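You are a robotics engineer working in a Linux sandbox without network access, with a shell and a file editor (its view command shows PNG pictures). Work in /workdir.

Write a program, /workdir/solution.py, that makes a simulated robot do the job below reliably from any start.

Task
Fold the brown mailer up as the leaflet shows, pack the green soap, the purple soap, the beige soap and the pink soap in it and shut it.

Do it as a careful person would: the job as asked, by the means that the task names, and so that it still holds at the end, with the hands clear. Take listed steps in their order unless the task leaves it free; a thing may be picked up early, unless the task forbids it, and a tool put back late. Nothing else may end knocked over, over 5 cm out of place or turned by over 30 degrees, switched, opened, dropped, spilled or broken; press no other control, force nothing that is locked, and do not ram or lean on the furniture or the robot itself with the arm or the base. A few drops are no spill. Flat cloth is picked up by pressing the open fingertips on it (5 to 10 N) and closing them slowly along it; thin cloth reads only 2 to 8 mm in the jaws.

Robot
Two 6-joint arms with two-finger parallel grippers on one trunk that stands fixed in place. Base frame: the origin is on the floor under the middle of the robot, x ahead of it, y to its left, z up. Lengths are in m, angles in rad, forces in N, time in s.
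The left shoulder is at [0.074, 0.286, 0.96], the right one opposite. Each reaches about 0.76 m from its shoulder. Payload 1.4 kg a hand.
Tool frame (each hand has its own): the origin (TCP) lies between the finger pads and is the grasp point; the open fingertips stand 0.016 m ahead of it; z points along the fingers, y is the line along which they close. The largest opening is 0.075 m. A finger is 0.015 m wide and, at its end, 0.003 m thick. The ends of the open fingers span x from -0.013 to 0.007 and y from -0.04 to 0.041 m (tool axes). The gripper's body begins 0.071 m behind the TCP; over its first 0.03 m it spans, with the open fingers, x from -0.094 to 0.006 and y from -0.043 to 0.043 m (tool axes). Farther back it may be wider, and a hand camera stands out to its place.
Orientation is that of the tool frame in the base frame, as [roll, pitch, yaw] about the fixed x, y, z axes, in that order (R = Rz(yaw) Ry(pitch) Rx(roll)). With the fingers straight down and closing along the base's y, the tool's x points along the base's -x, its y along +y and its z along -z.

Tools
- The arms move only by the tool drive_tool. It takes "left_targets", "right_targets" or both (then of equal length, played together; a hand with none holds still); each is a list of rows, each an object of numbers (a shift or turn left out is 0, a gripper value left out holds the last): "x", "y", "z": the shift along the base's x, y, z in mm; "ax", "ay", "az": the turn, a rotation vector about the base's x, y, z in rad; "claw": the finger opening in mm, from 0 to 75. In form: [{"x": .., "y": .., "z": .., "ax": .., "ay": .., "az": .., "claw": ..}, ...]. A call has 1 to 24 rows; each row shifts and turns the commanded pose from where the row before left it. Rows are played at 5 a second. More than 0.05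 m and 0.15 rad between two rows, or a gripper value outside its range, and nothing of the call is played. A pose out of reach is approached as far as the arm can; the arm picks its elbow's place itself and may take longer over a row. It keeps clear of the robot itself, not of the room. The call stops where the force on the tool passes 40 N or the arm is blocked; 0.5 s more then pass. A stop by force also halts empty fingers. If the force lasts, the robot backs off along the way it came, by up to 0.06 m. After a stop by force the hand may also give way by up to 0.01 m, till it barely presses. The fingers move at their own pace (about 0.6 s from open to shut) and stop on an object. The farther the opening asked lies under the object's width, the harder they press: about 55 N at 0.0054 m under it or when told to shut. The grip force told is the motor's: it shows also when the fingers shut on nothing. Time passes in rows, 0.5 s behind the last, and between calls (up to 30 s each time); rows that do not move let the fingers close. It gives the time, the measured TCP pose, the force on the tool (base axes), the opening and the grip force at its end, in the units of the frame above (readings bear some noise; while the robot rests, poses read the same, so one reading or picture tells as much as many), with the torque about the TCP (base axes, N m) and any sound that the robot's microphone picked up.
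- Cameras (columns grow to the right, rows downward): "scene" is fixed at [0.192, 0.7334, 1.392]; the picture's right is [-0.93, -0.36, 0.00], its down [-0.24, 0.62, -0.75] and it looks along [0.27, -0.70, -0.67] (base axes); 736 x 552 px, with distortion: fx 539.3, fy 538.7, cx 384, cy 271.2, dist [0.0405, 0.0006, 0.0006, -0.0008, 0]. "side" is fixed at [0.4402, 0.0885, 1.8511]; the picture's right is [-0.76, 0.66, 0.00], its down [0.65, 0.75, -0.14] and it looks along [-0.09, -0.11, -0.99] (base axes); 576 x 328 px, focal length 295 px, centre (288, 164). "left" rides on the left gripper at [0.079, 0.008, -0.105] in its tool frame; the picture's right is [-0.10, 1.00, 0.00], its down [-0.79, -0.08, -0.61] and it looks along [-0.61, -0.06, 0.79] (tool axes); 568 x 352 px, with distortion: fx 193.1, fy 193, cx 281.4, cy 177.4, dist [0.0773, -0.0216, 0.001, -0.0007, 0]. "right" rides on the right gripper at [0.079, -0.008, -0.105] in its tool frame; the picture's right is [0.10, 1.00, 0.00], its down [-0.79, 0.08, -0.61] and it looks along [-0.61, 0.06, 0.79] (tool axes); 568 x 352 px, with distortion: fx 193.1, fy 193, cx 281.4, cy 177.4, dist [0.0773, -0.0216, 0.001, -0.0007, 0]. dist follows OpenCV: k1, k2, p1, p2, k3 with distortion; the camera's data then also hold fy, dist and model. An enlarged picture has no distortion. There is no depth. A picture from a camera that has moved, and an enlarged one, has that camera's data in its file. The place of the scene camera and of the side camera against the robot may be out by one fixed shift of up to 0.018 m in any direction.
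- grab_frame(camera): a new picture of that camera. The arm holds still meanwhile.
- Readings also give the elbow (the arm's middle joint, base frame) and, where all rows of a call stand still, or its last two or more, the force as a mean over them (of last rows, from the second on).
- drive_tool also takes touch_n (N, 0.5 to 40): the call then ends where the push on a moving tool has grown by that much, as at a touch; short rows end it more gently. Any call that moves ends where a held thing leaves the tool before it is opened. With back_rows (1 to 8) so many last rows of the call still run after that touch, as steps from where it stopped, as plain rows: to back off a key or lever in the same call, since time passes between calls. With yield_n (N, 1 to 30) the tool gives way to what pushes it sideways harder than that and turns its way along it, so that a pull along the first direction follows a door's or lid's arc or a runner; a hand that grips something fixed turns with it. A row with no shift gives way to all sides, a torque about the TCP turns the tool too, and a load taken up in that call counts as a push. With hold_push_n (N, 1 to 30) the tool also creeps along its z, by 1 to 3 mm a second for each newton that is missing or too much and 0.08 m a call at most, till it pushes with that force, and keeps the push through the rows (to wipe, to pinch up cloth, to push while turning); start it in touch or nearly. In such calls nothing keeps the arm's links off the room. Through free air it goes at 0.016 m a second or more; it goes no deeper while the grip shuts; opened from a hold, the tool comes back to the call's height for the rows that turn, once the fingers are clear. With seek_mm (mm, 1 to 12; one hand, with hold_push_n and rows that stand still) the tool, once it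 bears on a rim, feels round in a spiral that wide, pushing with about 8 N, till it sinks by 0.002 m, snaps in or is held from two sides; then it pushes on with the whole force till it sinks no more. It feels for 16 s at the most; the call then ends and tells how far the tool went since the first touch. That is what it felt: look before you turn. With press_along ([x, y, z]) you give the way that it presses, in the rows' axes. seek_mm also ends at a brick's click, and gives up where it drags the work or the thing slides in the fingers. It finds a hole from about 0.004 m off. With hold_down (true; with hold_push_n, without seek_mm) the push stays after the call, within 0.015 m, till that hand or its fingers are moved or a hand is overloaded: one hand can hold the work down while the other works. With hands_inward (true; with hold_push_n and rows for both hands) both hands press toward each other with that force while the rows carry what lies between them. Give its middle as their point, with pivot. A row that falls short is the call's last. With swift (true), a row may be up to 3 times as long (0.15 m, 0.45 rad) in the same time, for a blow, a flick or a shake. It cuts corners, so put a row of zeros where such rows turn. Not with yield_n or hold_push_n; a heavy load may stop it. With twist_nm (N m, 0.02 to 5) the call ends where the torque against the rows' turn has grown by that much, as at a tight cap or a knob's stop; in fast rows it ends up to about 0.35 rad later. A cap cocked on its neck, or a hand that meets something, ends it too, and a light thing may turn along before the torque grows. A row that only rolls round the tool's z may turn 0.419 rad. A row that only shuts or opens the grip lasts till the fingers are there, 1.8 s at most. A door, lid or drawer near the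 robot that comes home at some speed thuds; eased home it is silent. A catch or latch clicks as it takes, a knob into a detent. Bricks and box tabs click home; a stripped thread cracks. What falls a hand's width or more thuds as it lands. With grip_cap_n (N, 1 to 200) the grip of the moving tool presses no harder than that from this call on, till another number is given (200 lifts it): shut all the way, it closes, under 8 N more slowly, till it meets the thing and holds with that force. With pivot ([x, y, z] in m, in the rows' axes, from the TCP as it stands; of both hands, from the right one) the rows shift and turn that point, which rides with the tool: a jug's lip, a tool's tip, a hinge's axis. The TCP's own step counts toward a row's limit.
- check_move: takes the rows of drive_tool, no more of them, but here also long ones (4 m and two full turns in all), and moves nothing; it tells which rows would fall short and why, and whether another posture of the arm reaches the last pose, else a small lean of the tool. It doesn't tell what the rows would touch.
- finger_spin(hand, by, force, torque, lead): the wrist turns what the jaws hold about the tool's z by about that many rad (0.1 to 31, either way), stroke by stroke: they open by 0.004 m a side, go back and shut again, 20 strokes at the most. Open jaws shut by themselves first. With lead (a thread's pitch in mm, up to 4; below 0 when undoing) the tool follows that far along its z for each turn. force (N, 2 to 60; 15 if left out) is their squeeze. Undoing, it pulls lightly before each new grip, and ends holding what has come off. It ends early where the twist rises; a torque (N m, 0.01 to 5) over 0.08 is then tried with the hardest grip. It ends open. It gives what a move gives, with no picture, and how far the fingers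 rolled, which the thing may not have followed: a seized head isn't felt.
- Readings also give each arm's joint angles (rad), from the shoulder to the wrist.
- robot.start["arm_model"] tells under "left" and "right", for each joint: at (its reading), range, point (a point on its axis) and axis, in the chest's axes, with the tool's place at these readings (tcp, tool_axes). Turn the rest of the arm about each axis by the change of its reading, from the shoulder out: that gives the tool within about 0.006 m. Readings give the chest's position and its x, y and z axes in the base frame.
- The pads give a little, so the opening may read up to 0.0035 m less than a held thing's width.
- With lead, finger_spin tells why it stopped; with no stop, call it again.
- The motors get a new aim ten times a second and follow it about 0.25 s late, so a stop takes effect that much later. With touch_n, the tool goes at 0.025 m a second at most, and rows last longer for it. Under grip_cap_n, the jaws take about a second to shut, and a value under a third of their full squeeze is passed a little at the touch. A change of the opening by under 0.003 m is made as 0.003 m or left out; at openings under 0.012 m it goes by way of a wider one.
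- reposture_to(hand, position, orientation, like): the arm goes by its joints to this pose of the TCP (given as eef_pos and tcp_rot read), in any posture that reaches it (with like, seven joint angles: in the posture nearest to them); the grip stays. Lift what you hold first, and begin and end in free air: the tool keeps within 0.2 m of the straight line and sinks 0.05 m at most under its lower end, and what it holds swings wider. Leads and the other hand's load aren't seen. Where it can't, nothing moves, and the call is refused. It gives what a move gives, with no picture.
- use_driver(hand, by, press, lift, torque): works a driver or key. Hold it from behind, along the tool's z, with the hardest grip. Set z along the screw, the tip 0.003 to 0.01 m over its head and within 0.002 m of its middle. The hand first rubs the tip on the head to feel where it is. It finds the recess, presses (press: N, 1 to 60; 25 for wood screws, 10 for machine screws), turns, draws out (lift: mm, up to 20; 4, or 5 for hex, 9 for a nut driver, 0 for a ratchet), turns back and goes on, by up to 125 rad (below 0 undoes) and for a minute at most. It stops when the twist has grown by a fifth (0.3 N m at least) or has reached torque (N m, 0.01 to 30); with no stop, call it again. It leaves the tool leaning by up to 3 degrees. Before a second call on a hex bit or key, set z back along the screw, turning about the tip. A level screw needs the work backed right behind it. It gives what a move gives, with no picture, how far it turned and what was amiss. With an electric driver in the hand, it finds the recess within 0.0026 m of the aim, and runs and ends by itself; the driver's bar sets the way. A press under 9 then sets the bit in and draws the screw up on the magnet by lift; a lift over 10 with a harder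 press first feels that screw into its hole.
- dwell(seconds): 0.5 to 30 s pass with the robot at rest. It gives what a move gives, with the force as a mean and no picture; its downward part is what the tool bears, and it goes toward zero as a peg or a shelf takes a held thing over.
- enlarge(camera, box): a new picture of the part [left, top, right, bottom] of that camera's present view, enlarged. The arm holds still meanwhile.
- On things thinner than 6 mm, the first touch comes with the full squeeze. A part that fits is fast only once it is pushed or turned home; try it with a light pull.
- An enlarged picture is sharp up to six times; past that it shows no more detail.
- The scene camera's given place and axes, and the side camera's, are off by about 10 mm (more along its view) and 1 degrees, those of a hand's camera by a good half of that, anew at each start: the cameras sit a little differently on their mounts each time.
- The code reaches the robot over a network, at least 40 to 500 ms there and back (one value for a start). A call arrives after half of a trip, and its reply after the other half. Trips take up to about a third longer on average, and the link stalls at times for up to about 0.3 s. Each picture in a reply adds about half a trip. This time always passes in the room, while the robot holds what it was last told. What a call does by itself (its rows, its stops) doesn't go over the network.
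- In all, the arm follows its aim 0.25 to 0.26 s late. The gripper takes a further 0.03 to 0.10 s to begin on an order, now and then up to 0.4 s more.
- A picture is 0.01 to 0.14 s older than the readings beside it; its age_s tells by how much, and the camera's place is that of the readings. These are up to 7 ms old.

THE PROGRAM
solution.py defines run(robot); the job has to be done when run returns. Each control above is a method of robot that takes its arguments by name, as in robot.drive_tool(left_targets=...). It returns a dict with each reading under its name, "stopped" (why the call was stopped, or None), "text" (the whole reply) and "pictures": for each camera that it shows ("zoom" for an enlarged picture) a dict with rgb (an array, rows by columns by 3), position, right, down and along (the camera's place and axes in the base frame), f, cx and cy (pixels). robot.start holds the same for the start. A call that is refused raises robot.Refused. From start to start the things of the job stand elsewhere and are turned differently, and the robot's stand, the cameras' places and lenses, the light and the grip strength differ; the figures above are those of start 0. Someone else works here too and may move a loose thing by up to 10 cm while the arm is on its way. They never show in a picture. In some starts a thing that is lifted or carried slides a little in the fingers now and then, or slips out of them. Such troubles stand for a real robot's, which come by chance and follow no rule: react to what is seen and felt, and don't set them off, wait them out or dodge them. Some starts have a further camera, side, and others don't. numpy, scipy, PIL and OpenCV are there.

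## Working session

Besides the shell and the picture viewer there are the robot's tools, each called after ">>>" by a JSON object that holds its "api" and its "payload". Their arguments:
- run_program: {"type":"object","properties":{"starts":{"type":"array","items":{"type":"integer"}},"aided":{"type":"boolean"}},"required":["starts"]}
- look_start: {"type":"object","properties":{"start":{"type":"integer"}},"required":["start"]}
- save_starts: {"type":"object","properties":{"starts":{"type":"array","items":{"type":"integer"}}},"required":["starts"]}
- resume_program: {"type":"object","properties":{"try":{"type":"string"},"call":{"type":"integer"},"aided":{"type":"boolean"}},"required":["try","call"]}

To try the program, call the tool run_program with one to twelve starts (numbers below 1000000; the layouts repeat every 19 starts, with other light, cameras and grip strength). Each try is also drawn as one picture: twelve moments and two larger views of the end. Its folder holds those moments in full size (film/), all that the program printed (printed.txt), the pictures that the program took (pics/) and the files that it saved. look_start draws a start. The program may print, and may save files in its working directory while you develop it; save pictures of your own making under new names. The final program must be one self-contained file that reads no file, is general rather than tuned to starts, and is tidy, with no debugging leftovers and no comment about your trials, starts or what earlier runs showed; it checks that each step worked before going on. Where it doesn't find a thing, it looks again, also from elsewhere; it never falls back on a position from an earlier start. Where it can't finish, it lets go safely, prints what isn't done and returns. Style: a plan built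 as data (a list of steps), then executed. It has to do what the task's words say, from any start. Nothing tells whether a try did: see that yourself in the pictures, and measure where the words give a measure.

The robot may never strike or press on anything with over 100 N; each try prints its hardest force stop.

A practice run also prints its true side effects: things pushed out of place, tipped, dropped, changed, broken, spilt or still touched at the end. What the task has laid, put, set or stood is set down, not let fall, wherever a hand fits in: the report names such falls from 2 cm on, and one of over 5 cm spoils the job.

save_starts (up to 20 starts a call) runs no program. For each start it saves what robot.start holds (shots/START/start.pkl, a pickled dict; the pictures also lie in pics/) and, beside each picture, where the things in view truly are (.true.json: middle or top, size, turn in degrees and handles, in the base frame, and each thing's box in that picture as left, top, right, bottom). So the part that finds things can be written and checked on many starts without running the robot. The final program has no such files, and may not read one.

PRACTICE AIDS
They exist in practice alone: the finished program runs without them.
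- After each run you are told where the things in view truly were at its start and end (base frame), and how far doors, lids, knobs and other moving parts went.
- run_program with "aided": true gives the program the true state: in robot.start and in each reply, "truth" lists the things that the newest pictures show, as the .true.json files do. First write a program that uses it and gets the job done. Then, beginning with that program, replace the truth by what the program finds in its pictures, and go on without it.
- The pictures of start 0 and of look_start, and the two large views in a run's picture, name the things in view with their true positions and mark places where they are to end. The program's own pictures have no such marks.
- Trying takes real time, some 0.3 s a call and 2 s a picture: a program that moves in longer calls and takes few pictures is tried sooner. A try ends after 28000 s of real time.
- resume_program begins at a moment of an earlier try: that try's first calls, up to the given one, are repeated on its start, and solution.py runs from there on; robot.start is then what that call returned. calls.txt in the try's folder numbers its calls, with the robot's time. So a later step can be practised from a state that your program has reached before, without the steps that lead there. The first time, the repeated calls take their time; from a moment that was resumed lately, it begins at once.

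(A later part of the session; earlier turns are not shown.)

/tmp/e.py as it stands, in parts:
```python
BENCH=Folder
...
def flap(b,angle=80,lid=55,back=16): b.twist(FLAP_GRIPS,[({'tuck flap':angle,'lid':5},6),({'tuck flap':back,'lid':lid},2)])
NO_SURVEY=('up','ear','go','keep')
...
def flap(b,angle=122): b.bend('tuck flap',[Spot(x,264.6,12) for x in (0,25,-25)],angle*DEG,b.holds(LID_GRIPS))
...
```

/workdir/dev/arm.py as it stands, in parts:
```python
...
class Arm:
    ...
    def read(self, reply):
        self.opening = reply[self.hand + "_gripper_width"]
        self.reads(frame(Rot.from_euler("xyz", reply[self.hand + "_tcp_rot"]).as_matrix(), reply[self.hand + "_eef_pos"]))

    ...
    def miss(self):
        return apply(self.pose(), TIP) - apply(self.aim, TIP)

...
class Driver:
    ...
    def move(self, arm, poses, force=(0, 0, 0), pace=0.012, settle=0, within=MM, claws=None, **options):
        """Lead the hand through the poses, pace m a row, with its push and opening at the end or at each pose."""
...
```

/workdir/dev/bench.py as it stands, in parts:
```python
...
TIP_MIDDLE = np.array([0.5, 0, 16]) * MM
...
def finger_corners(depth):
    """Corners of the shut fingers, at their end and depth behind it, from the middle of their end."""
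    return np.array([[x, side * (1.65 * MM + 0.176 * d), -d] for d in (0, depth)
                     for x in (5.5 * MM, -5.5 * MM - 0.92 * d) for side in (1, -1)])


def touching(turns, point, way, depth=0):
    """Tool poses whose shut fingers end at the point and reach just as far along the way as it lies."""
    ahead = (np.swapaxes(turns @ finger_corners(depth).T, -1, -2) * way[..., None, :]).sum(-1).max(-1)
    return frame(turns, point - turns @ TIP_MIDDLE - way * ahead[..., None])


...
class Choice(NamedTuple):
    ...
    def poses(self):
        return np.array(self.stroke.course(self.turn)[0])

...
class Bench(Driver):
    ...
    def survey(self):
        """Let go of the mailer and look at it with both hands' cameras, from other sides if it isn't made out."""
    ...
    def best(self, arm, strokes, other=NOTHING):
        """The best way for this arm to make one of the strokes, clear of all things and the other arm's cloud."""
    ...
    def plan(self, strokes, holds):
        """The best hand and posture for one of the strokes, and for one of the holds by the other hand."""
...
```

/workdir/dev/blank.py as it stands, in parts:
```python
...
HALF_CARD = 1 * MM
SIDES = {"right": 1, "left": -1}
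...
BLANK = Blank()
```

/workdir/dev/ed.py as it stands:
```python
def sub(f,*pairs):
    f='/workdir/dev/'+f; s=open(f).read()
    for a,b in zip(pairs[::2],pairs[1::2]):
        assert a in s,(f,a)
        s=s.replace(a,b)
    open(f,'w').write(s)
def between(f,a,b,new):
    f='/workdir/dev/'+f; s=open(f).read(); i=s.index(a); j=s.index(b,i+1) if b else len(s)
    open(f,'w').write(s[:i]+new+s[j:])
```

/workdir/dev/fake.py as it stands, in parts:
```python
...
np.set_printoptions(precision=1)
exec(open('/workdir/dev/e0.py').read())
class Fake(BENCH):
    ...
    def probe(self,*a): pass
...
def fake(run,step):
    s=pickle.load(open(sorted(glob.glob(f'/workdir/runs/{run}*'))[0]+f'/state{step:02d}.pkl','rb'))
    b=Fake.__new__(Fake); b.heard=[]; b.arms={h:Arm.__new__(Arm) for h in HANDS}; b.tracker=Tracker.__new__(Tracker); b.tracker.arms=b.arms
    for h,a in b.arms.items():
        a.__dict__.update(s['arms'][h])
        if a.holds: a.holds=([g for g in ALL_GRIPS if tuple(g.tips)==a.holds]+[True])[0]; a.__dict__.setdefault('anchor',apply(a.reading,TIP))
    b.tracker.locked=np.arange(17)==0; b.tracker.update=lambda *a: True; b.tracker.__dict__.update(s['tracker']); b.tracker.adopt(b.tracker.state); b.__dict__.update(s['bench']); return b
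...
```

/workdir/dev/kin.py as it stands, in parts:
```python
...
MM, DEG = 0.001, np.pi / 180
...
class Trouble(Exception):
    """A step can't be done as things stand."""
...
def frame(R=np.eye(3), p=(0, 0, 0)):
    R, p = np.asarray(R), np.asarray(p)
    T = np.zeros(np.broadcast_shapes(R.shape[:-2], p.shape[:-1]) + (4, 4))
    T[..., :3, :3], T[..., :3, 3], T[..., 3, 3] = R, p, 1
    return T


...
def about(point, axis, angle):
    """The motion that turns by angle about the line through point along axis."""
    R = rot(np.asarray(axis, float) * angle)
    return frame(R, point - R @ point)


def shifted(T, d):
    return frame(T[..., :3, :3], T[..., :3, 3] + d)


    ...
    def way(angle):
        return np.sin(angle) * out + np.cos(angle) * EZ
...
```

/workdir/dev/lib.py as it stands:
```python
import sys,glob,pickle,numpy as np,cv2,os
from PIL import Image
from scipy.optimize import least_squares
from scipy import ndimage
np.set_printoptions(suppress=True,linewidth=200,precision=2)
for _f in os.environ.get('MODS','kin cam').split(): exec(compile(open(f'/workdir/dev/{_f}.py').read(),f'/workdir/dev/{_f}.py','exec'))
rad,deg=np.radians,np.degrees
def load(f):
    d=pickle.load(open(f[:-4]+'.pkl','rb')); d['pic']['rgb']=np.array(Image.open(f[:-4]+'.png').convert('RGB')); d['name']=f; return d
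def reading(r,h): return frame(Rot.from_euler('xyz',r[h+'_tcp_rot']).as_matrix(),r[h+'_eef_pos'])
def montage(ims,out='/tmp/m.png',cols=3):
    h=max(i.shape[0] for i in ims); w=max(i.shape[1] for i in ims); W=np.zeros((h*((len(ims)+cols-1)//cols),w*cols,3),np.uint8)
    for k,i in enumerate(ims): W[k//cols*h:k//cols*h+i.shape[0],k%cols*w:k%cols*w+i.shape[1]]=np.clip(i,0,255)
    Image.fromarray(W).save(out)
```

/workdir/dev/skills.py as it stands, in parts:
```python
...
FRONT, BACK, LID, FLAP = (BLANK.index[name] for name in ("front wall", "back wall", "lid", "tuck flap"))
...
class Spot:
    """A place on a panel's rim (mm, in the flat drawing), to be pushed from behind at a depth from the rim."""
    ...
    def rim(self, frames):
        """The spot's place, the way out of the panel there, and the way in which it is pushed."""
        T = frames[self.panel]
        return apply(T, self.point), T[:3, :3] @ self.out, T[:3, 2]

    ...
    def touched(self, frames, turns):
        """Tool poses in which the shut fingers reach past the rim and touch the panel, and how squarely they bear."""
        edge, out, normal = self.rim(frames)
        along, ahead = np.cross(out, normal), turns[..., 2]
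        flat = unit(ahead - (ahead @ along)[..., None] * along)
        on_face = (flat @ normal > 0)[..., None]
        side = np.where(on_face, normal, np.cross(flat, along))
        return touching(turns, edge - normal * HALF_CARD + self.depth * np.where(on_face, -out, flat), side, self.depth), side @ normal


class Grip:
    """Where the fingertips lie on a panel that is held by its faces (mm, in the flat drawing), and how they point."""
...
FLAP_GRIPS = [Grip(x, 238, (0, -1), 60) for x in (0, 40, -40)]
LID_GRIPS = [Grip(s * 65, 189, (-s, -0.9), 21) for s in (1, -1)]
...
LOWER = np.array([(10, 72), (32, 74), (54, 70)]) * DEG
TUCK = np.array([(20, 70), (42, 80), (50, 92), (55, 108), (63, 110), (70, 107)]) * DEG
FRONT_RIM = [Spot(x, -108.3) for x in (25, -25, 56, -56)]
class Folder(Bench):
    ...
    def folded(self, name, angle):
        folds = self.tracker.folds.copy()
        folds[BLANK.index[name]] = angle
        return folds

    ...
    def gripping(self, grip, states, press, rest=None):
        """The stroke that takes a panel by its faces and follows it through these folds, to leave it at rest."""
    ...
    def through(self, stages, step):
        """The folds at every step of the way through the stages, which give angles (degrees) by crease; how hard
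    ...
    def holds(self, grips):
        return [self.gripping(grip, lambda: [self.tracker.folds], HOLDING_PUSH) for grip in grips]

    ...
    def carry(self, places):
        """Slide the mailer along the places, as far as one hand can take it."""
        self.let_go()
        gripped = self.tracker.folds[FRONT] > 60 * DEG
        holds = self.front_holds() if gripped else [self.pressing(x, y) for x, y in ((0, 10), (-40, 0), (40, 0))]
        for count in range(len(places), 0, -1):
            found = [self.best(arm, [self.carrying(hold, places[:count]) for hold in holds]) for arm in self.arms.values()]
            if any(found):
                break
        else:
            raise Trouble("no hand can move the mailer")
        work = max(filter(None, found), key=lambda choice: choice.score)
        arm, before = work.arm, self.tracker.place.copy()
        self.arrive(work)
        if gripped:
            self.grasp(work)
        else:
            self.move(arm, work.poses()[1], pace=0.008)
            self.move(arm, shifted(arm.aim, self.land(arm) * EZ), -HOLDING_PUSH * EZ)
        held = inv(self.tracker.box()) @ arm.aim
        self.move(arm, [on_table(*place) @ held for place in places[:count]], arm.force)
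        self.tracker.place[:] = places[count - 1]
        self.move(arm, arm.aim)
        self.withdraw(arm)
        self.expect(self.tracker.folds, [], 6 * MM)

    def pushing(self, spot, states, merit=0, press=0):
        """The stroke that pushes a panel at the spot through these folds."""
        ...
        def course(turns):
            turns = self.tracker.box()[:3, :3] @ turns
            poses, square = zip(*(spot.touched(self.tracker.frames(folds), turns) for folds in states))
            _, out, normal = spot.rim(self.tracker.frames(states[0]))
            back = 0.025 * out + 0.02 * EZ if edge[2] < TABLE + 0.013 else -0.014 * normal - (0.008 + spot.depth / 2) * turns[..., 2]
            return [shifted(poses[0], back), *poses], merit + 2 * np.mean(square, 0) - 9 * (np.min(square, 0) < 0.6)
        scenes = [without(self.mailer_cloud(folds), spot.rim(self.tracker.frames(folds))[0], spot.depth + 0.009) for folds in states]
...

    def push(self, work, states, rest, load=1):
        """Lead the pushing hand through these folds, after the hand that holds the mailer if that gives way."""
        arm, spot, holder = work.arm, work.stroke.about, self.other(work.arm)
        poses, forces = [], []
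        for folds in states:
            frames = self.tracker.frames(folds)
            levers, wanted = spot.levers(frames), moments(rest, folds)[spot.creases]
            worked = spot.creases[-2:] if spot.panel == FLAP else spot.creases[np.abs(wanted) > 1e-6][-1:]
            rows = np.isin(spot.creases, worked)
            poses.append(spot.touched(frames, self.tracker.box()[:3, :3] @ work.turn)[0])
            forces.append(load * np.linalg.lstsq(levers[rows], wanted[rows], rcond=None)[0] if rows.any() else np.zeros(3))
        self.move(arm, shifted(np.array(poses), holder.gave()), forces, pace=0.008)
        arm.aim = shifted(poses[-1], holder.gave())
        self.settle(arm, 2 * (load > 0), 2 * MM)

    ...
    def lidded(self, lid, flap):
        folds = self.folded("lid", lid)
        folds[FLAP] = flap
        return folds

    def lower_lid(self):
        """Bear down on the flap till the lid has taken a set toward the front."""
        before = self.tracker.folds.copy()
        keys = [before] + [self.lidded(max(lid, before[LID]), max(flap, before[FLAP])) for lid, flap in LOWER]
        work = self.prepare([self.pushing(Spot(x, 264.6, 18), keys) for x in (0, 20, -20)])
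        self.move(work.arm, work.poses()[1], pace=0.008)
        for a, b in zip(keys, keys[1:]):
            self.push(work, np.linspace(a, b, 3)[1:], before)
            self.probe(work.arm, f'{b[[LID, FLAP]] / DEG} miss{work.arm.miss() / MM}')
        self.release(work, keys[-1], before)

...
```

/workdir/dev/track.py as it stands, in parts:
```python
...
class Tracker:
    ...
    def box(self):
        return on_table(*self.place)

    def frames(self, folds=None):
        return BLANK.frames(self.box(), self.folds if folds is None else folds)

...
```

>>> {"api": "resume_program", "payload": {"try": "055_start11", "call": 552, "aided": true}}

```text
start 11: the program ran to its end; ended at 1151 s after 218 calls; force stops 0; side effects: sampler flap is still touched; picture: runs/056_start11/film.png
truly, at the start (base frame, m): brown mailer middle [0.373, 0.154, 0.741], turned -109.0 degrees; green soap middle [0.428, -0.239, 0.754], turned 149.0 degrees; brown mailer inside top [0.377, 0.152, 0.742], turned -109.0 degrees; purple soap middle [0.358, -0.204, 0.754], turned 152.0 degrees; beige soap middle [0.396, -0.303, 0.754], turned 155.0 degrees; pink soap middle [0.326, -0.269, 0.754], turned 158.0 degrees; green soap tray middle [0.377, -0.254, 0.745], turned 154.0 degrees; brown mailer right front ear middle [0.261, 0.077, 0.741], turned to -0.0 degrees (shut 90.0, open 0.0); brown mailer right wall top middle [0.327, 0.019, 0.741], turned to 0.0 degrees (shut 90.0, open 0.0); brown mailer right inner wall middle [0.318, -0.008, 0.741], turned to 0.0 degrees (shut 90.0, open 0.0); brown mailer right outer wall middle [0.337, 0.046, 0.741], turned to -0.0 degrees (shut 90.0, open 0.0); brown mailer right back ear middle [0.415, 0.024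, 0.741], turned to 0.0 degrees (shut 90.0, open 0.0); brown mailer front wall middle [0.295, 0.18, 0.741], turned to 0.0 degrees (shut 90.0, open 0.0); brown mailer back wall middle [0.451, 0.127, 0.741], turned to -0.0 degrees (shut 90.0, open 0.0); brown mailer right lid wing middle [0.498, 0.009, 0.741], turned to 0.0 degrees (shut 90.0, open 0.0); brown mailer left front ear middle [0.332, 0.283, 0.741], turned to -0.0 degrees (shut 90.0, open 0.0)
truly, at the end (base frame, m): brown mailer middle [0.271, -0.001, 0.741], turned -67.0 degrees; green soap middle [0.428, -0.239, 0.754], turned 149.0 degrees; brown mailer inside top [0.274, 0.0, 0.743], turned -67.0 degrees; purple soap middle [0.358, -0.204, 0.754], turned 152.0 degrees; beige soap middle [0.396, -0.303, 0.754], turned 155.0 degrees; pink soap middle [0.326, -0.269, 0.754], turned 158.0 degrees; brown mailer right wall top middle [0.304, -0.079, 0.794], turned to 83.0 degrees (shut 90.0, open 0.0); brown mailer right lid wing middle [0.297, -0.071, 0.782], turned to 100.3 degrees (shut 90.0, open 0.0); brown mailer right outer wall middle [0.305, -0.082, 0.768], turned to 89.5 degrees (shut 90.0, open 0.0); brown mailer right inner wall middle [0.303, -0.076, 0.769], turned to 96.1 degrees (shut 90.0, open 0.0); brown mailer left wall top middle [0.237, 0.076, 0.794], turned to 83.7 degrees (shut 90.0, open 0.0); brown mailer left lid wing middle [0.237, 0.068, 0.781], turned to 89.9 degrees (shut 90.0, open 0.0); brown mailer left outer wall middle [0.236, 0.079, 0.768], turned to 89.5 degrees (shut 90.0, open 0.0); brown mailer left inner wall middle [0.238, 0.073, 0.769], turned to 95.9 degrees (shut 90.0, open 0.0); brown mailer lid middle [0.271, -0.001, 0.8], turned to 81.8 degrees (shut 90.0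, open 0.0); brown mailer back wall middle [0.322, 0.021, 0.768], turned to 91.5 degrees (shut 90.0, open 0.0)
truly, parts that move: brown mailer right front ear turns from 90 (shut) to 0 (open) degrees: -0 at the start, -0 to 89.5 on the way, 89.5 at the end; brown mailer right wall top turns from 90 (shut) to 0 (open) degrees: 0 at the start, 0 to 83 on the way, 83 at the end; brown mailer right inner wall turns from 90 (shut) to 0 (open) degrees: 0 at the start, 0 to 96.2 on the way, 96.1 at the end; brown mailer right outer wall turns from 90 (shut) to 0 (open) degrees: -0 at the start, -0 to 89.5 on the way, 89.5 at the end; brown mailer right back ear turns from 90 (shut) to 0 (open) degrees: 0 at the start, 0 to 89.5 on the way, 89.5 at the end; brown mailer front wall turns from 90 (shut) to 0 (open) degrees: 0 at the start, 0 to 89.9 on the way, 89.9 at the end; brown mailer back wall turns from 90 (shut) to 0 (open) degrees: -0 at the start, -0 to 91.5 on the way, 91.5 at the end; brown mailer right lid wing turns from 90 (shut) to 0 (open) degrees: 0 at the start, 0 to 172 on the way, 100.3 at the end
7, 0) est[412.2  59.5 -93. ]
  c697 probe [54. 70.] miss[ 5.1 -0.1  3.1] tip[-20.5 -52.7 106.3] z[ 4.2  4.3 -8. ] w0.0 g41 F[-4.4 -3.3  7.2] M(302, 36, 741, -60, 0) est[412.2  59.5 -93. ]
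  c703 survey 0.97 d14.5 lid=3(2) tf=39(25)
== 10 c703 t1053 real419 cpu9 tuck
  c703 arrive l s4.1 z[ 9 -4 -3] x[-4 -9  0]
  c705 look l 0.44 d0.4
  c709 probe held tip[20.1 65.9 42.4] z[ 8.8 -3.6 -3.1] w0.0 g43 F[ 4.7 -0.8 -0.5]
  c709 arrive r s3.8 z[-6  6 -5] x[ 6 -1 -8]
  c712 look r 0.83 d3.4
  c719 probe [20. 70.] miss[ 1.9 -1.8 -0.8] holder[-0.1 -0.9 -0. ] tip[ 20.7 -16.  161.1] z[-6.   6.2 -5.1] w0.0 g41 F[ 0.2 -2.7  0.1] lid=3(29) tf=39(30) M(299, 38, 741, -60, 0) est[307.5  33.4 -59.1]
  c723 probe [42. 80.] miss[0.9 0.8 1.1] holder[-0.9 -0.9 -0. ] tip[ 17.2 -49.9 121.8] z[-6.1  6.1 -5. ] w0.0 g40 F[ 1.9 -5.2  3. ] lid=3(54) tf=39(26) M(291, 37, 741, -61, 0) est[307.5  33.4 -59.1]
  c727 probe [50. 92.] miss[8. 1. 3.] holder[ 0.1 -1.2 -0. ] tip[ 22.2 -46.6 103.1] z[-5.9  6.3 -5. ] w0.0 g40 F[ 0.4 -2.4  0.9] lid=3(65) M(298, 39, 741, -58, 0) est[307.5  33.4 -59.1]
  c731 probe [ 55. 108.] miss[ 5.1 -1.7  0.7] holder[ 5.  -0.6 -0. ] tip[ 24.7 -40.   85.7] z[-6.   6.2 -5.1] w0.0 g40 F[ 1.2 -3.6  1.4] lid=3(73) M(299, 37, 742, -59, 0) est[307.5  33.4 -59.1]
  c735 probe [ 63. 110.] miss[3.8 1.6 5.8] holder[ 4.5 -0.7 -0. ] tip[ 21.1 -42.8  75.8] z[-6.1  6.2 -4.9] w0.0 g40 F[ 1.1 -3.8  1.3] lid=3(77) M(285, 30, 741, -62, 0) est[307.5  33.4 -59.1]
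  c739 probe [ 70. 107.] miss[ 6.5 -0.2  4.2] holder[ 3.9 -0.8 -0. ] tip[ 24.8 -43.9  61.8] z[-6.1  6.3 -4.9] w0.0 g40 F[-1.6 -0.  -4.4] lid=3(87) tf=39(24) M(280, 25, 741, -63, 0) est[307.5  33.4 -59.1]
  c742 probe off tip[ 38.3 -62.8  79.9] z[-6.2  6.2 -4.8] w0.0 g40 F[ 5.6 -8.9  7.7] lid=3(75) M(277, 13, 741, -64, 0) est[307.5  33.4 -59.1]
  c750 survey 0.96 d55.2 lid=52(50) tf=22(24) M(275, 3, 741, -66, 0) est[278.2   4.1 -65.5]
== 11 c750 t1124 real537 cpu16 press_lid
  c750 arrive r s4.2 z[-4  0 -9] x[-8 -4  4]
  c752 look r 0.95 d2.7
  c756 probe down tip[ 26.2 -34.6  57.2] z[-4.   0.1 -9.2] w0.0 g44 F[ -5.6   0.8 -12. ] lid=52(88) tf=22(18) M(273, 2, 741, -66, 0) est[280.3   3.4 -65.4]
  c758 probe pressed tip[ 26.2 -34.   56.9] z[-4.   0.1 -9.2] w0.0 g44 F[ -6.    0.6 -15.6] tf=22(15)
  c763 survey 0.23 d0.5 lid=90(82) tf=90(24) M(270, -1, 741, -67, 0) est[280.3   3.4 -65.4]
  c766 survey 0.42 d0.0
  c770 survey 0.92 d8.2 lid=83(82) tf=24(24) M(271, -1, 741, -67, 0) est[276.1  -0.5 -66.6]
== end c770 t1150 real582
```

```bash
cd /workdir; head -48 runs/056*/printed.txt | cut -c1-220; cat > dev/pics.py <<'E'
import sys,os; sys.path.insert(0,'/workdir/dev')
from lib import *
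ims=[]
for c in map(int,sys.argv[2:]):
    d=pickle.load(open(glob.glob(f'/workdir/runs/{sys.argv[1]}*/c{c:04d}_*.pkl')[0],'rb')); im=cv2.imdecode(d['rgb'],1); cv2.putText(im,str(c),(4,14),0,0.5,(255,255,0)); ims.append(im)
montage(ims,cols=int(os.environ.get('C',3)))
E
ls runs/056*/ | grep ^c0 | tr '\n' ' '
```

```text
== 6 c552 t0 real0 cpu1 flap
  c552 arrive l s2.0 z[ 7  0 -7] x[7 0 7]
  c554 look l 0.92 d1.2 fw=90 bw=90 tf=-3(0) rbe=90 rfe=90 row=90(90) rwtT=84(83) riw=96 lbe=90(90) lfe=90 low=90(90) lwtT=84(84) liw=96(96) M(401, 56, 741, -91, 0) est[405.9  58.7 -91.7]
  c560 arrive r s4.1 z[-4  4 -8] x[-7 -7  0]
  c562 look r 0.86 d2.4 M(399, 57, 741, -92, 0) est[404.7  56.  -91.5]
  c569 probe 22 miss[  0.2  -5.  -11.1] holder[-1.1 -0.2 -0. ] tip[  6.6  51.2 186.9] z[-3.9  4.2 -8.2] w0.0 g44 F[ 4.5 -5.7  3.8] lid=0(3) tf=-3(27) M(398, 57, 743, -92, 2) est[404.7  56.  -91.5]
  c573 probe 47 miss[ 8.8 -6.1 -3.9] holder[-2.3 -0.4 -0. ] tip[  8.   42.2 185.4] z[-3.8  4.5 -8.1] w0.0 g44 F[ 2.8 -6.4  2.9] tf=-3(34) M(397, 58, 742, -93, 1) est[404.7  56.  -91.5]
  c577 probe 72 miss[16.  -6.8  2.6] holder[-3.8 -0.5  0. ] tip[  8.4  38.  178.5] z[-3.8  4.8 -7.9] w0.0 g44 F[ 0.1 -7.7 -1.5] tf=-3(44) M(396, 59, 741, -94, 0) est[404.7  56.  -91.5]
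  c581 probe 97 miss[24.7 -2.8 11.6] holder[-5.2 -0.5 -0. ] tip[  4.4  42.5 171.4] z[-4.1  5.  -7.6] w0.0 g44 F[  0.5 -10.   -3.7] M(395, 59, 741, -95, 0) est[404.7  56.  -91.5]
  c585 probe 122 miss[31.3 -2.1 18.1] holder[-4.3 -0.5 -0. ] tip[  3.6  52.5 164.3] z[-4.2  5.2 -7.5] w0.0 g43 F[ -2.8  -7.5 -11.5] tf=-3(48)
  c594 survey 0.94 d2.5 lid=1(-0) tf=25(25) M(403, 57, 741, -92, 0) est[408.2  57.  -92.1]
== 7 c594 t894 real121 cpu3 wing right 145
  c594 arrive l s3.0 z[ 5  4 -8] x[ 9 -2  4]
  c596 look l 0.96 d1.0
  c601 arrive r s4.0 z[-7  7 -3] x[-1 -5 -9]
  c603 look r 0.59 d0.6 lid=1(3) tf=25(20) M(402, 56, 741, -92, 0) est[408.   58.5 -92.4]
  c610 probe 29 miss[-2.1 -1.9 -4.5] holder[-1.8  0.5  0. ] tip[112.5  44.4 112.7] z[-6.7  6.7 -3.3] w0.0 g42 F[-3.2 -0.7  1.1] rwg=0(27)
  c614 probe 58 miss[-1.4  2.2  0.8] holder[-1.9  0.7 -0. ] tip[ 94.   28.  118.2] z[-6.8  6.7 -3.1] w0.0 g42 F[ 0.7 -1.1  3.1] rwg=0(65) M(402, 57, 741, -92, 0) est[408.   58.5 -92.4]
  c618 probe 87 miss[-0.7  4.2  4.1] holder[-2.   0.8 -0. ] tip[ 77.   21.5 121.1] z[-6.9  6.7 -2.9] w0.0 g41 F[ 0.1 -0.2 -0.4] rwg=0(100)
  c622 probe 116 miss[0.9 4.6 5.9] holder[-1.9  0.9 -0. ] tip[ 60.2  24.5 122.9] z[-6.9  6.7 -2.9] w0.0 g41 F[-1.8  2.4 -1.7] rwg=0(136)
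  c626 probe 145 miss[ 6.2  3.3 12.2] holder[0.3 1.7 0. ] tip[ 49.4  41.  129. ] z[-6.7  6.9 -2.7] w0.0 g42 F[-2.3  1.4 -2.1] rwg=0(171) M(404, 57, 741, -91, 0) est[408.   58.5 -92.4]
  c636 survey 0.94 d2.6 lid=2(1) tf=24(22) rwg=100(101) M(406, 57, 741, -93, 0) est[410.5  58.2 -92.3]
== 8 c636 t954 real249 cpu5 wing left 145
  c636 arrive r s2.9 z[-2  4 -9] x[10  1 -1]
  c639 look r 0.97 d2.3
  c645 arrive l s4.1 z[ 9  0 -5] x[5 0 9]
  c647 look l 0.94 d1.9
  c654 probe 29 miss[-1.7 -0.4  0.5] holder[ 0.4 -0.2  0. ] tip[-105.4   41.9  114.8] z[ 8.7 -0.  -5. ] w0.0 g40 F[ 0.9 -4.3  1.6] lwg=0(29)
  c658 probe 58 miss[ 1.2 -0.1  0.7] holder[ 0.5 -0.2  0. ] tip[-97.1  32.9 114.8] z[ 8.6 -0.  -5.1] w0.0 g40 F[ 1.   0.9 -0.8] lwg=0(56)
  c662 probe 87 miss[ 0.8 -3.6  2. ] holder[ 0.7 -0.3 -0. ] tip[-80.   27.  116.1] z[ 8.7 -0.  -5. ] w0.0 g40 F[ 0.4  2.  -0.9] lwg=0(96)
  c666 probe 116 miss[ 2. -2.  2.] holder[ 1.8 -0.5 -0. ] tip[-67.3  29.8 115.8] z[ 8.7  0.  -5. ] w0.0 g41 F[-0.9 -0.7  0.1] lwg=0(125) M(406, 57, 742, -93, 0) est[410.6  59.7 -92.8]
  c670 probe 145 miss[ 1.6 -2.3  1.8] holder[ 4.4 -0.8 -0. ] tip[-53.   39.7 115.9] z[ 8.7  0.  -4.9] w0.0 g40 F[-0.6 -0.8 -0. ] tf=23(25) lwg=0(153) M(407, 58, 743, -93, 1) est[410.6  59.7 -92.8]
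  c681 survey 0.98 d0.8 lwg=88(90) M(407, 58, 741, -93, 0) est[411.5  59.3 -93. ]
== 9 c681 t1019 real373 cpu7 lower_lid
  c681 arrive l s4.1 z[ 4  4 -8] x[ 4 -9 -2]
  c683 look l 0.82 d0.5
  c689 probe [10. 72.] miss[-4.3  2.4 -3.2] tip[-23.    4.8 164.7] z[ 4.1  4.  -8.2] w0.0 g40 F[-1.5 -0.4  4.8] M(359, 53, 741, -76, 0) est[412.2  59.5 -93. ]
  c693 probe [32. 74.] miss[-2.1  2.5 -9.3] tip[-23.2 -32.1 129.7] z[ 4.1  4.  -8.2] w0.0 g41 F[-1.4 -1.8  2.3] M(324, 43, 741, -67, 0) est[412.2  59.5 -93. ]
  c697 probe [54. 70.] miss[ 5.1 -0.1  3.1] tip[-20.5 -52.7 106.3] z[ 4.2  4.3 -8. ] w0.0 g41 F[-4.4 -3.3  7.2] M(302, 36, 741, -60, 0) est[412.2  59.5 -93. ]
  c703 survey 0.97 d14.5 lid=3(2) tf=39(25)
== 10 c703 t1053 real419 cpu9 tuck
  c703 arrive l s4.1 z[ 9 -4 -3] x[-4 -9  0]
  c705 look l 0.44 d0.4
  c709 probe held tip[20.1 65.9 42.4] z[ 8.8 -3.6 -3.1] w0.0 g43 F[ 4.7 -0.8 -0.5]
  c709 arrive r s3.8 z[-6  6 -5] x[ 6 -1 -8]
  c712 look r 0.83 d3.4
  c719 probe [20. 70.] miss[ 1.9 -1.8 -0.8] holder[-0.1 -0.9 -0. ] tip[ 20.7 -16.  161.1] z[-6.   6.2 -5.1] w0.0 g41 F[ 0.2 -2.7  0.1] lid=3(29) tf=39(30) M(299, 38, 741, -60, 0) est[307.5  33.4 -59.1]
  c723 probe [42. 80.] miss[0.9 0.8 1.1] holder[-0.9 -0.9 -0. ] tip[ 17.2 -49.9 121.8] z[-6.1  6.1 -5. ] w0.0 g40 F[ 1.9 -5.2  3. ] lid=3(54) tf=39(26) M(291, 37, 741, -61, 0) est[307.5  33.4 -59.1]
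c0554_left.pkl c0562_right.pkl c0569_right.pkl c0573_right.pkl c0577_right.pkl c0581_right.pkl c0585_right.pkl c0593_left.pkl c0594_right.pkl c0596_left.pkl c0603_right.pkl c0610_right.pkl c0614_right.pkl c0618_right.pkl c0622_right.pkl c0626_right.pkl c0635_left.pkl c0636_right.pkl c0639_right.pkl c0647_left.pkl c0654_left.pkl c0658_left.pkl c0662_left.pkl c0666_left.pkl c0670_left.pkl c0680_left.pkl c0681_right.pkl c0683_left.pkl c0689_left.pkl c0693_left.pkl c0697_left.pkl c0702_left.pkl c0703_right.pkl c0705_left.pkl c0709_left.pkl c0712_right.pkl c0719_right.pkl c0723_right.pkl c0727_right.pkl c0731_right.pkl c0735_right.pkl c0739_right.pkl c0742_right.pkl c0749_left.pkl c0750_right.pkl c0752_right.pkl c0756_right.pkl c0758_right.pkl c0762_left.pkl c0763_right.pkl c0765_left.pkl c0766_right.pkl c0769_left.pkl c0770_right.pkl 
```

```bash
cd /workdir && python3 dev/pics.py 056 562 569 573 577 581 585; grep -n "^56[2-9]\|^57[0-3]" runs/056*/calls.txt | cut -c1-200
```

```text
562:562 855.5 s grab_frame
563:563 856.9 s drive_tool
564:564 858.0 s drive_tool
565:565 859.4 s drive_tool
566:566 861.2 s drive_tool
567:567 862.3 s drive_tool
568:568 863.4 s drive_tool
569:569 863.6 s grab_frame
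570:570 865.2 s drive_tool
571:571 866.3 s drive_tool
572:572 867.5 s drive_tool
573:573 867.7 s grab_frame
```

View /tmp/m.png

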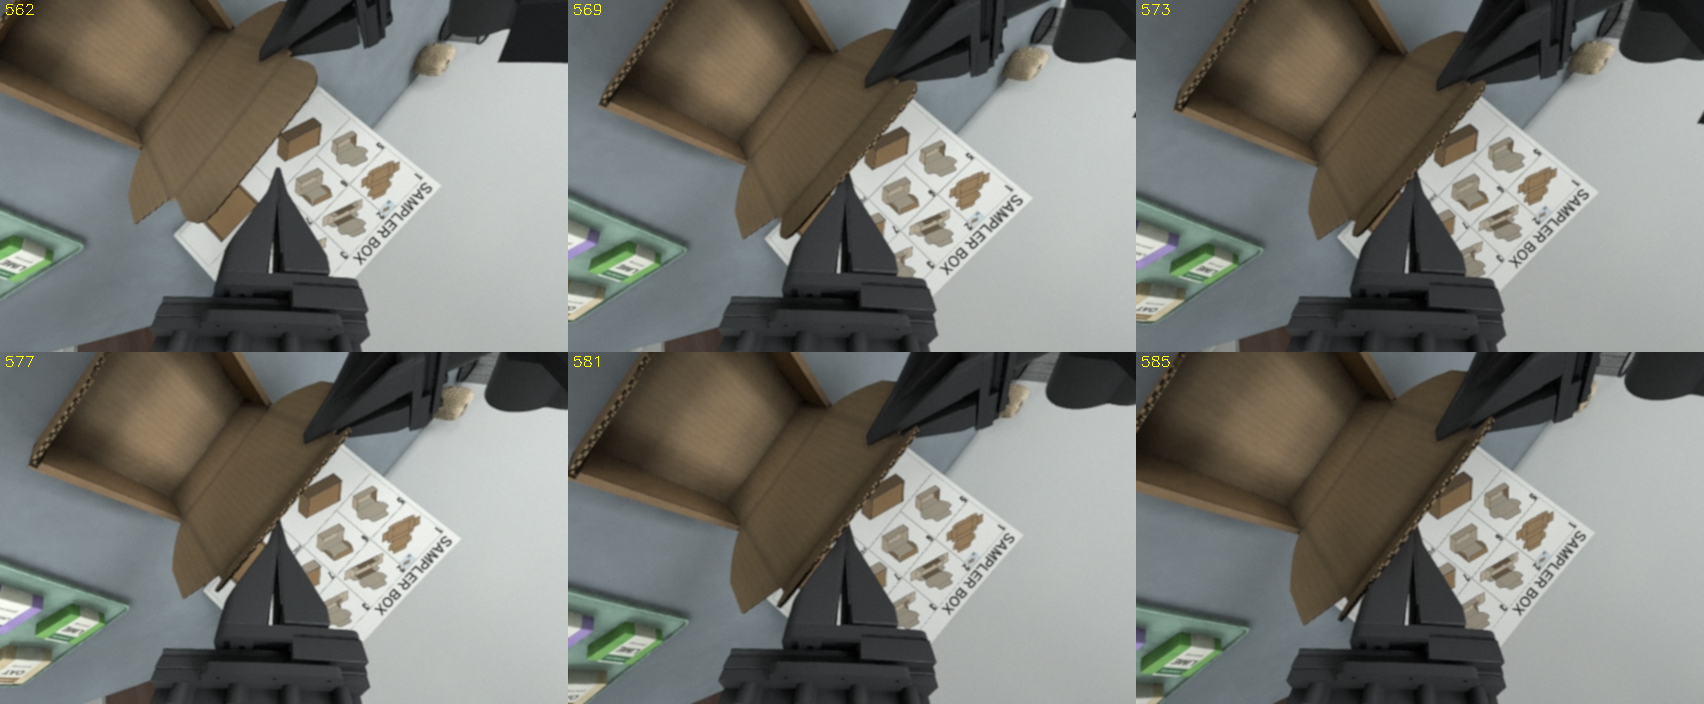

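```bash
cd /workdir && python3 - <<'E'
exec(open('dev/ed.py').read())
sub('bench.py','''def touching(turns, point, way, depth=0):
    """Tool poses whose shut fingers end at the point and reach just as far along the way as it lies."""
    ahead = (np.swapaxes(turns @ finger_corners(depth).T, -1, -2) * way[..., None, :]).sum(-1).max(-1)
    return frame(turns, point - turns @ TIP_MIDDLE - way * ahead[..., None])
''','''def finger_reach(turns, way, depth):
    """How far the last stretch of the shut fingers reaches along the way, beyond the middle of their end."""
    return (np.swapaxes(turns @ finger_corners(depth).T, -1, -2) * way[..., None, :]).sum(-1).max(-1)


def touching(turns, point, way, depth=0):
    """Tool poses whose shut fingers end at the point and reach just as far along the way as it lies."""
    return frame(turns, point - turns @ TIP_MIDDLE - way * finger_reach(turns, way, depth)[..., None])
''')
sub('skills.py','''in which the shut fingers reach past the rim and touch the panel, and how squarely they bear."""''','''in which the shut fingers reach past the rim and touch the panel, how squarely they bear,
        and how much they do so with their side instead of their end."""''',
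'''        return touching(turns, edge - normal * HALF_CARD + self.depth * np.where(on_face, -out, flat), side, self.depth), side @ normal
''','''        pose = touching(turns, edge - normal * HALF_CARD + self.depth * np.where(on_face, -out, flat), side, self.depth)
        return pose, side @ normal, finger_reach(turns, normal, 1) - finger_reach(turns, normal, 0)
''','poses, square = zip(','poses, square, sidelong = zip(',
'merit + 2 * np.mean(square, 0) - 9 * (np.min(square, 0) < 0.6)','merit + 2 - 3 * np.mean(sidelong, 0) - 9 * (np.min(square, 0) < 0.6)',
'''    def push(self, work, states, rest, load=1):''','''    def set_against(self, work):
        """Bring the pushing fingers up to their spot, from just short of it."""
        normal = work.stroke.about.rim(self.tracker.frames())[2]
        self.move(work.arm, shifted(work.poses()[1], -4 * MM * normal), pace=0.008, settle=3, within=1.5 * MM)

    def push(self, work, states, rest, load=1):''',
'''        else:
            self.move(arm, work.poses()[1], pace=0.008)
        for a, b in zip(keys, keys[1:]):''','''        else:
            self.set_against(work)
            self.probe(arm, f'set miss{arm.miss() / MM}')
        for a, b in zip(keys, keys[1:]):''',
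'''        self.move(work.arm, work.poses()[1], pace=0.008)
        for a, b in zip(keys, keys[1:]):''','''        self.set_against(work)
        for a, b in zip(keys, keys[1:]):''',
'''        self.move(arm, work.poses()[1], pace=0.008)
        for a, b in zip(keys, keys[1:]):''','''        self.set_against(work)
        for a, b in zip(keys, keys[1:]):''',
'(55, 108), (63, 110), (70, 107)]','(53, 112), (62, 116), (71, 110)]')
s=open('dev/e0.py').read()
s+='''def flaps(b):
    for k in range(3):
        if b.tracker.folds[FLAP]>57*DEG: break
        flap(b); b.survey()
    else: raise Trouble('flap')
NO_SURVEY+=('flaps',)
'''
open('dev/e0.py','w').write(s)
E
cat > /tmp/t.py <<'E'
exec(open('/workdir/dev/fake.py').read()); b=fake('055',6)
for st in [(flap,),(wing,'right',140),(wing,'left',140),(BENCH.lower_lid,),(BENCH.tuck,),(BENCH.press_lid,)]:
    t=time.time(); print(st); st[0](b,*st[1:]); b.quiet=1; b.survey(); b.quiet=0; print(time.time()-t,b.tracker.folds[[LID,FLAP]]/DEG)
E
python3 /tmp/t.py 2>&1 | tail -30;  (cat dev/e0.py; echo "STEPS=[0]*6+[(flaps,),(wing,'right',140),(wing,'left',140),(BENCH.lower_lid,),(BENCH.tuck,),(BENCH.press_lid,)]") > /tmp/e.py; python3 dev/build.py /tmp/e.py 055 6
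```

```text
(<function flap at 0x7ff4f34ebb00>,)
   l s2.0 z[ 7  0 -7] x[7 0 7] at[-65  56 133]
   r s3.8 z[-4  4 -8] x[-1 -9 -4] at[  0  71 200]
2.0160841941833496 [ 0.  63.8]
(<function wing at 0x7ff4f34eb880>, 'right', 140)
   l s3.0 z[ 3  9 -4] x[10 -2  1] at[-40  38 170]
   r s3.6 z[-6  6 -5] x[-7 -7  0] at[115  71 116]
1.136082649230957 [ 0.  63.8]
(<function wing at 0x7ff4f34eb880>, 'left', 140)
   r s2.9 z[ 1  9 -4] x[10  0  0] at[  0  38 170]
   l s4.0 z[ 9  0 -5] x[5 0 9] at[-107   61  115]
2.6766855716705322 [ 0.  63.8]
(<function Folder.lower_lid at 0x7ff4f34eaca0>,)
   l s4.2 z[ 5  5 -7] x[ 7 -7  0] at[  0  32 178]
0.8588898181915283 [25.1 63.8]
(<function Folder.tuck at 0x7ff4f34eade0>,)
   l s3.2 z[ 4 -2 -9] x[-7 -7 -2] at[-20  63  41]
   r s4.0 z[-3  7 -7] x[ 8 -2 -5] at[ 20 -23 157]
3.7986977100372314 [ 71. 102.]
(<function Folder.press_lid at 0x7ff4f34eae80>,)
   l s4.2 z[ 6  0 -8] x[ 3 -9  2] at[-20 -32  85]
0.5356619358062744 [90. 90.]
resume 055_start11 call 552
```

```bash
cd /workdir && cat > /tmp/grid.py <<'E'
exec(open('/workdir/dev/fake.py').read()); b=fake('055',6); b.quiet=1
import itertools
RW,LW=BLANK.index['right wing'],BLANK.index['left wing']
def keys(name,angle):
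    c=BLANK.index[name]; return np.linspace(b.tracker.folds,b.folded(name,angle*DEG),2+int((angle-b.tracker.folds[c]/DEG)/30))
def sc(st,holds):
    try: w,h=b.plan(st,holds); return f'{w.arm.hand[0]}{w.score:.1f}/{h.score if h else 0:.1f}'
    except Trouble: return '   --   '
def test(p):
    b.tracker.place[:]=p[0],p[1],p[2]*DEG; f=b.tracker.folds; f[[LID,FLAP,RW,LW]]=0; o=[]
    o.append(sc([b.pushing(Spot(x,264.6,12),keys('tuck flap',122)) for x in (0,25,-25)],b.holds(LID_GRIPS))); f[FLAP]=63*DEG
    for s,c in (('right',RW),('left',LW)):
        o.append(sc([b.pushing(Spot(SIDES[s]*120.7,172,14),keys(s+' wing',140))],b.holds(FLAP_GRIPS))); f[c]=88*DEG
    for L in (0,22):
        f[LID]=L*DEG; rest=f.copy(); ks=[rest]+[b.lidded(max(l,rest[LID]),max(fl,rest[FLAP])) for l,fl in TUCK]
        o.append(sc([b.pushing(Spot(0,264.6,14),ks)],[b.pushing(Spot(x,108.3),[rest]) for x in (0,)]))
    print(p,*o,flush=True)
G=list(itertools.product((0.36,0.42,0.48),(0.06,0.18),(0,-22,-45,-67,-90,-112,-135,-157)))
for p in G[int(sys.argv[1])::2]: test(p)
E
(OMP_NUM_THREADS=1 python3 /tmp/grid.py 0 > /tmp/g0.txt 2>&1 & OMP_NUM_THREADS=1 python3 /tmp/grid.py 1 > /tmp/g1.txt 2>&1; wait); paste -d'\n' /tmp/g0.txt /tmp/g1.txt
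```

```text
(0.36, 0.06, 0)    --       --    l1.1/3.1 r4.2/4.2 r4.2/4.2
(0.36, 0.06, -22)    --       --    l1.1/3.1 r4.2/4.1 r4.2/4.2
(0.36, 0.06, -45)    --    r3.6/2.9 l2.1/3.1 r4.0/4.1 r4.0/4.2
(0.36, 0.06, -67) l4.0/1.8 r3.8/2.9 l3.5/3.1 r4.0/4.0 r4.0/4.1
(0.36, 0.06, -90) r3.9/2.1 r3.6/2.9 l4.0/2.9 r4.0/3.5 r4.0/4.0
(0.36, 0.06, -112) r4.1/1.5 r3.4/3.1 l3.8/3.0 l3.9/4.1 l3.9/4.1
(0.36, 0.06, -135)    --    r2.5/3.1 l3.6/2.8 l4.1/4.1 l4.1/4.2
(0.36, 0.06, -157)    --    r2.1/3.2 l2.3/2.5 l4.1/4.2 l4.2/4.2
(0.36, 0.18, 0)    --       --       --    r4.1/4.1 r4.2/4.2
(0.36, 0.18, -22)    --       --       --    r4.1/4.1 r4.1/4.2
(0.36, 0.18, -45)    --    r3.5/3.0 l3.5/3.1 r4.0/4.0 r4.0/4.1
(0.36, 0.18, -67) l4.0/1.5 r3.7/2.9 l4.1/3.0 r4.0/3.9 r4.0/4.1
(0.36, 0.18, -90) r3.7/1.9 r3.6/3.0 l3.8/2.9 r4.0/2.5 r4.0/3.9
(0.36, 0.18, -112)    --    r3.4/3.1 l3.6/2.9 l3.7/4.1 l3.7/4.1
(0.36, 0.18, -135)    --    r2.9/3.2 l3.3/2.7 l4.2/4.1 l4.2/4.2
(0.36, 0.18, -157)    --    r2.5/3.2 l0.6/1.8 l4.1/4.2 l4.2/4.2
(0.42, 0.06, 0)    --       --    l2.6/3.2 r4.1/4.2 r4.2/4.2
(0.42, 0.06, -22)    --       --    l2.4/3.2 r4.2/4.1 r4.2/4.1
(0.42, 0.06, -45)    --    r3.2/2.9 l3.1/3.1 r4.1/4.1 r4.1/4.1
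(0.42, 0.06, -67)    --    r3.9/2.9 l3.6/3.1 r4.0/4.0 r4.0/4.1
(0.42, 0.06, -90) r3.8/2.0 r3.7/3.0 l4.0/2.9    --    r4.0/2.7
(0.42, 0.06, -112)    --    r3.6/3.1 l3.7/3.0 l4.1/4.1 l4.1/4.1
(0.42, 0.06, -135)    --    r3.5/3.2 l3.2/2.9 l4.1/4.1 l4.2/4.2
(0.42, 0.06, -157) r3.9/1.8 r2.7/3.2    --    l4.1/4.2 l4.2/4.2
(0.42, 0.18, 0)    --       --    l1.7/3.2 r4.1/4.1 r4.2/4.2
(0.42, 0.18, -22)    --       --    l2.1/3.1 r4.1/4.1 r4.2/4.2
(0.42, 0.18, -45)    --    r1.1/2.8 l3.4/3.1 r4.1/4.1 r4.1/4.1
(0.42, 0.18, -67) r3.3/2.1 r3.7/2.9 l4.0/3.1 r4.0/3.7 r4.0/4.0
(0.42, 0.18, -90) r3.6/1.6 r3.6/3.1 l3.8/2.9    --    r4.0/2.7
(0.42, 0.18, -112)    --    r3.6/3.2 l3.6/2.9 l4.1/4.0 l4.2/4.1
(0.42, 0.18, -135) r3.7/0.9 r3.2/3.2 l2.5/2.7 l4.2/4.1 l4.2/4.1
(0.42, 0.18, -157) r3.5/1.6 r3.0/3.2    --    l4.2/4.1 l4.2/4.1
(0.48, 0.06, 0)    --       --    l3.4/3.2 r4.1/4.1 r4.2/4.1
(0.48, 0.06, -22)    --       --    l3.4/3.2 r4.1/4.1 r4.2/4.1
(0.48, 0.06, -45)    --       --    l3.6/3.1 r4.1/4.1 r4.1/4.1
(0.48, 0.06, -67)    --    r3.7/2.9 l3.6/3.1 r4.1/3.6 r4.1/3.7
(0.48, 0.06, -90) r3.7/2.0 r3.7/3.1 l3.7/2.9    --       --   
(0.48, 0.06, -112)    --    r3.6/3.1 l3.6/2.9 l4.1/3.7 l4.1/3.7
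(0.48, 0.06, -135)    --    r3.5/3.1    --    l4.1/4.1 l4.2/4.1
(0.48, 0.06, -157) r2.4/1.7 r3.1/3.1    --    l4.1/4.2 l4.2/4.2
(0.48, 0.18, 0)    --       --    l1.8/3.1 r4.1/4.1 r4.1/4.2
(0.48, 0.18, -22)    --       --    l3.1/3.1 r4.1/4.1 r4.1/4.1
(0.48, 0.18, -45)    --       --    l3.5/3.1 r4.1/4.1 r4.1/4.1
(0.48, 0.18, -67) r2.4/2.0 r3.5/3.0 l4.0/3.1    --    r4.1/2.7
(0.48, 0.18, -90)    --    r3.7/3.1 l3.8/2.9    --       --   
(0.48, 0.18, -112)    --    r3.6/3.2 l3.5/2.8    --       --   
(0.48, 0.18, -135)    --    r3.5/3.2    --    l4.2/4.1 l4.2/4.1
(0.48, 0.18, -157)    --    r3.2/3.1    --    l4.1/4.1 l4.2/4.1
```

```bash
cd /workdir && cat > /tmp/grid.py <<'E'
exec(open('/workdir/dev/fake.py').read()); b=fake('055',6); b.quiet=1
import itertools
G2=FLAP_GRIPS+[Grip(s*50,239,(-s,-0.3),30) for s in (1,-1)]
def test(p):
    b.tracker.place[:]=p[0],p[1],p[2]*DEG; f=b.tracker.folds; f[[LID,FLAP]]=0; o=''
    for arm in b.arms.values():
        top=None
        for ang in (80,90,100,110,120,130):
            keys,presses,rest=b.through([({'tuck flap':ang,'lid':-3},12)],35*DEG)
            c=b.best(arm,[b.gripping(g,lambda:keys,12,rest) for g in G2])
            if not c: break
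            top=ang,c
        if top: o+=f' {arm.hand[0]}{top[0]}'+str(np.round(b.tracker.box()[:3,:3].T@top[1].poses()[0][:3,2]*10).astype(int)[0]).rjust(3)
        else: o+=' '*7
    print(str(p).ljust(20),o,flush=True)
G=list(itertools.product((0.36,0.42,0.48),(0.06,0.18,0.28),(0,-22,-45,-67,-90,-112,-135,-157)))
for p in G[int(sys.argv[1])::2]: test(p)
E
(OMP_NUM_THREADS=1 python3 /tmp/grid.py 0 > /tmp/g0.txt 2>&1 & OMP_NUM_THREADS=1 python3 /tmp/grid.py 1 > /tmp/g1.txt 2>&1; wait); paste /tmp/g0.txt /tmp/g1.txt | expand -t 40
```

```text
(0.36, 0.06, 0)       l80  8 r90  6     (0.36, 0.06, -22)     l90  7       
(0.36, 0.06, -45)     l90  5            (0.36, 0.06, -67)     l90  3 r90 -7
(0.36, 0.06, -90)     l80  8 r90 -8     (0.36, 0.06, -112)    l80  5 r100 -4
(0.36, 0.06, -135)           r100 -6    (0.36, 0.06, -157)    l80 -3 r90 -7
(0.36, 0.18, 0)       l90  8            (0.36, 0.18, -22)     l90  6       
(0.36, 0.18, -45)     l90  3            (0.36, 0.18, -67)     l90  1 r110-10
(0.36, 0.18, -90)     l80  6 r110 -8    (0.36, 0.18, -112)    l80  4 r110 -7
(0.36, 0.18, -135)    l80 -3 r100 -7    (0.36, 0.18, -157)    l90 -1 r80 -8
(0.36, 0.28, 0)       l90  6            (0.36, 0.28, -22)     l90  4       
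(0.36, 0.28, -45)     l90  1            (0.36, 0.28, -67)     l80  2 r110-10
(0.36, 0.28, -90)     l80  5 r120-10    (0.36, 0.28, -112)    l80 -1 r110-10
(0.36, 0.28, -135)    l90 -1            (0.36, 0.28, -157)    l90 -3       
(0.42, 0.06, 0)       l80  7 r90  7     (0.42, 0.06, -22)     l90  7       
(0.42, 0.06, -45)     l90  5            (0.42, 0.06, -67)     l90  4       
(0.42, 0.06, -90)     l80  8 r100-10    (0.42, 0.06, -112)           r100 -6
(0.42, 0.06, -135)           r100 -6    (0.42, 0.06, -157)    l80 -5 r100 -8
(0.42, 0.18, 0)       l90  7            (0.42, 0.18, -22)     l90  6       
(0.42, 0.18, -45)     l90  3            (0.42, 0.18, -67)     l90  2       
(0.42, 0.18, -90)     l80  4 r110-10    (0.42, 0.18, -112)           r110 -7
(0.42, 0.18, -135)    l80 -5 r110 -9    (0.42, 0.18, -157)    l90 -3 r100 -9
(0.42, 0.28, 0)       l90  6            (0.42, 0.28, -22)     l90  4       
(0.42, 0.28, -45)     l90  2            (0.42, 0.28, -67)     l80  7       
(0.42, 0.28, -90)     l80  3 r120-10    (0.42, 0.28, -112)    l80 -4 r110-10
(0.42, 0.28, -135)    l90 -2 r110-10    (0.42, 0.28, -157)    l90 -3       
(0.48, 0.06, 0)       l90  9 r110 10    (0.48, 0.06, -22)     l100  7       
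(0.48, 0.06, -45)     l90  4            (0.48, 0.06, -67)     l90  6       
(0.48, 0.06, -90)     l90  7 r110-10    (0.48, 0.06, -112)           r100 -7
(0.48, 0.06, -135)           r110 -7    (0.48, 0.06, -157)    l100-10 r100 -9
(0.48, 0.18, 0)       l90  8 r120 10    (0.48, 0.18, -22)     l90  5       
(0.48, 0.18, -45)     l90  3            (0.48, 0.18, -67)     l90  4       
(0.48, 0.18, -90)     l90  6 r120-10    (0.48, 0.18, -112)           r110-10
(0.48, 0.18, -135)    l90 -8 r110-10    (0.48, 0.18, -157)    l90 -4 r110-10
(0.48, 0.28, 0)       l90  6            (0.48, 0.28, -22)     l90  4       
(0.48, 0.28, -45)     l90  4            (0.48, 0.28, -67)     l90  8       
(0.48, 0.28, -90)            r110-10    (0.48, 0.28, -112)    l80 -5 r110-10
(0.48, 0.28, -135)    l90 -4 r110-10    (0.48, 0.28, -157)    l90 -4 r110-10
```

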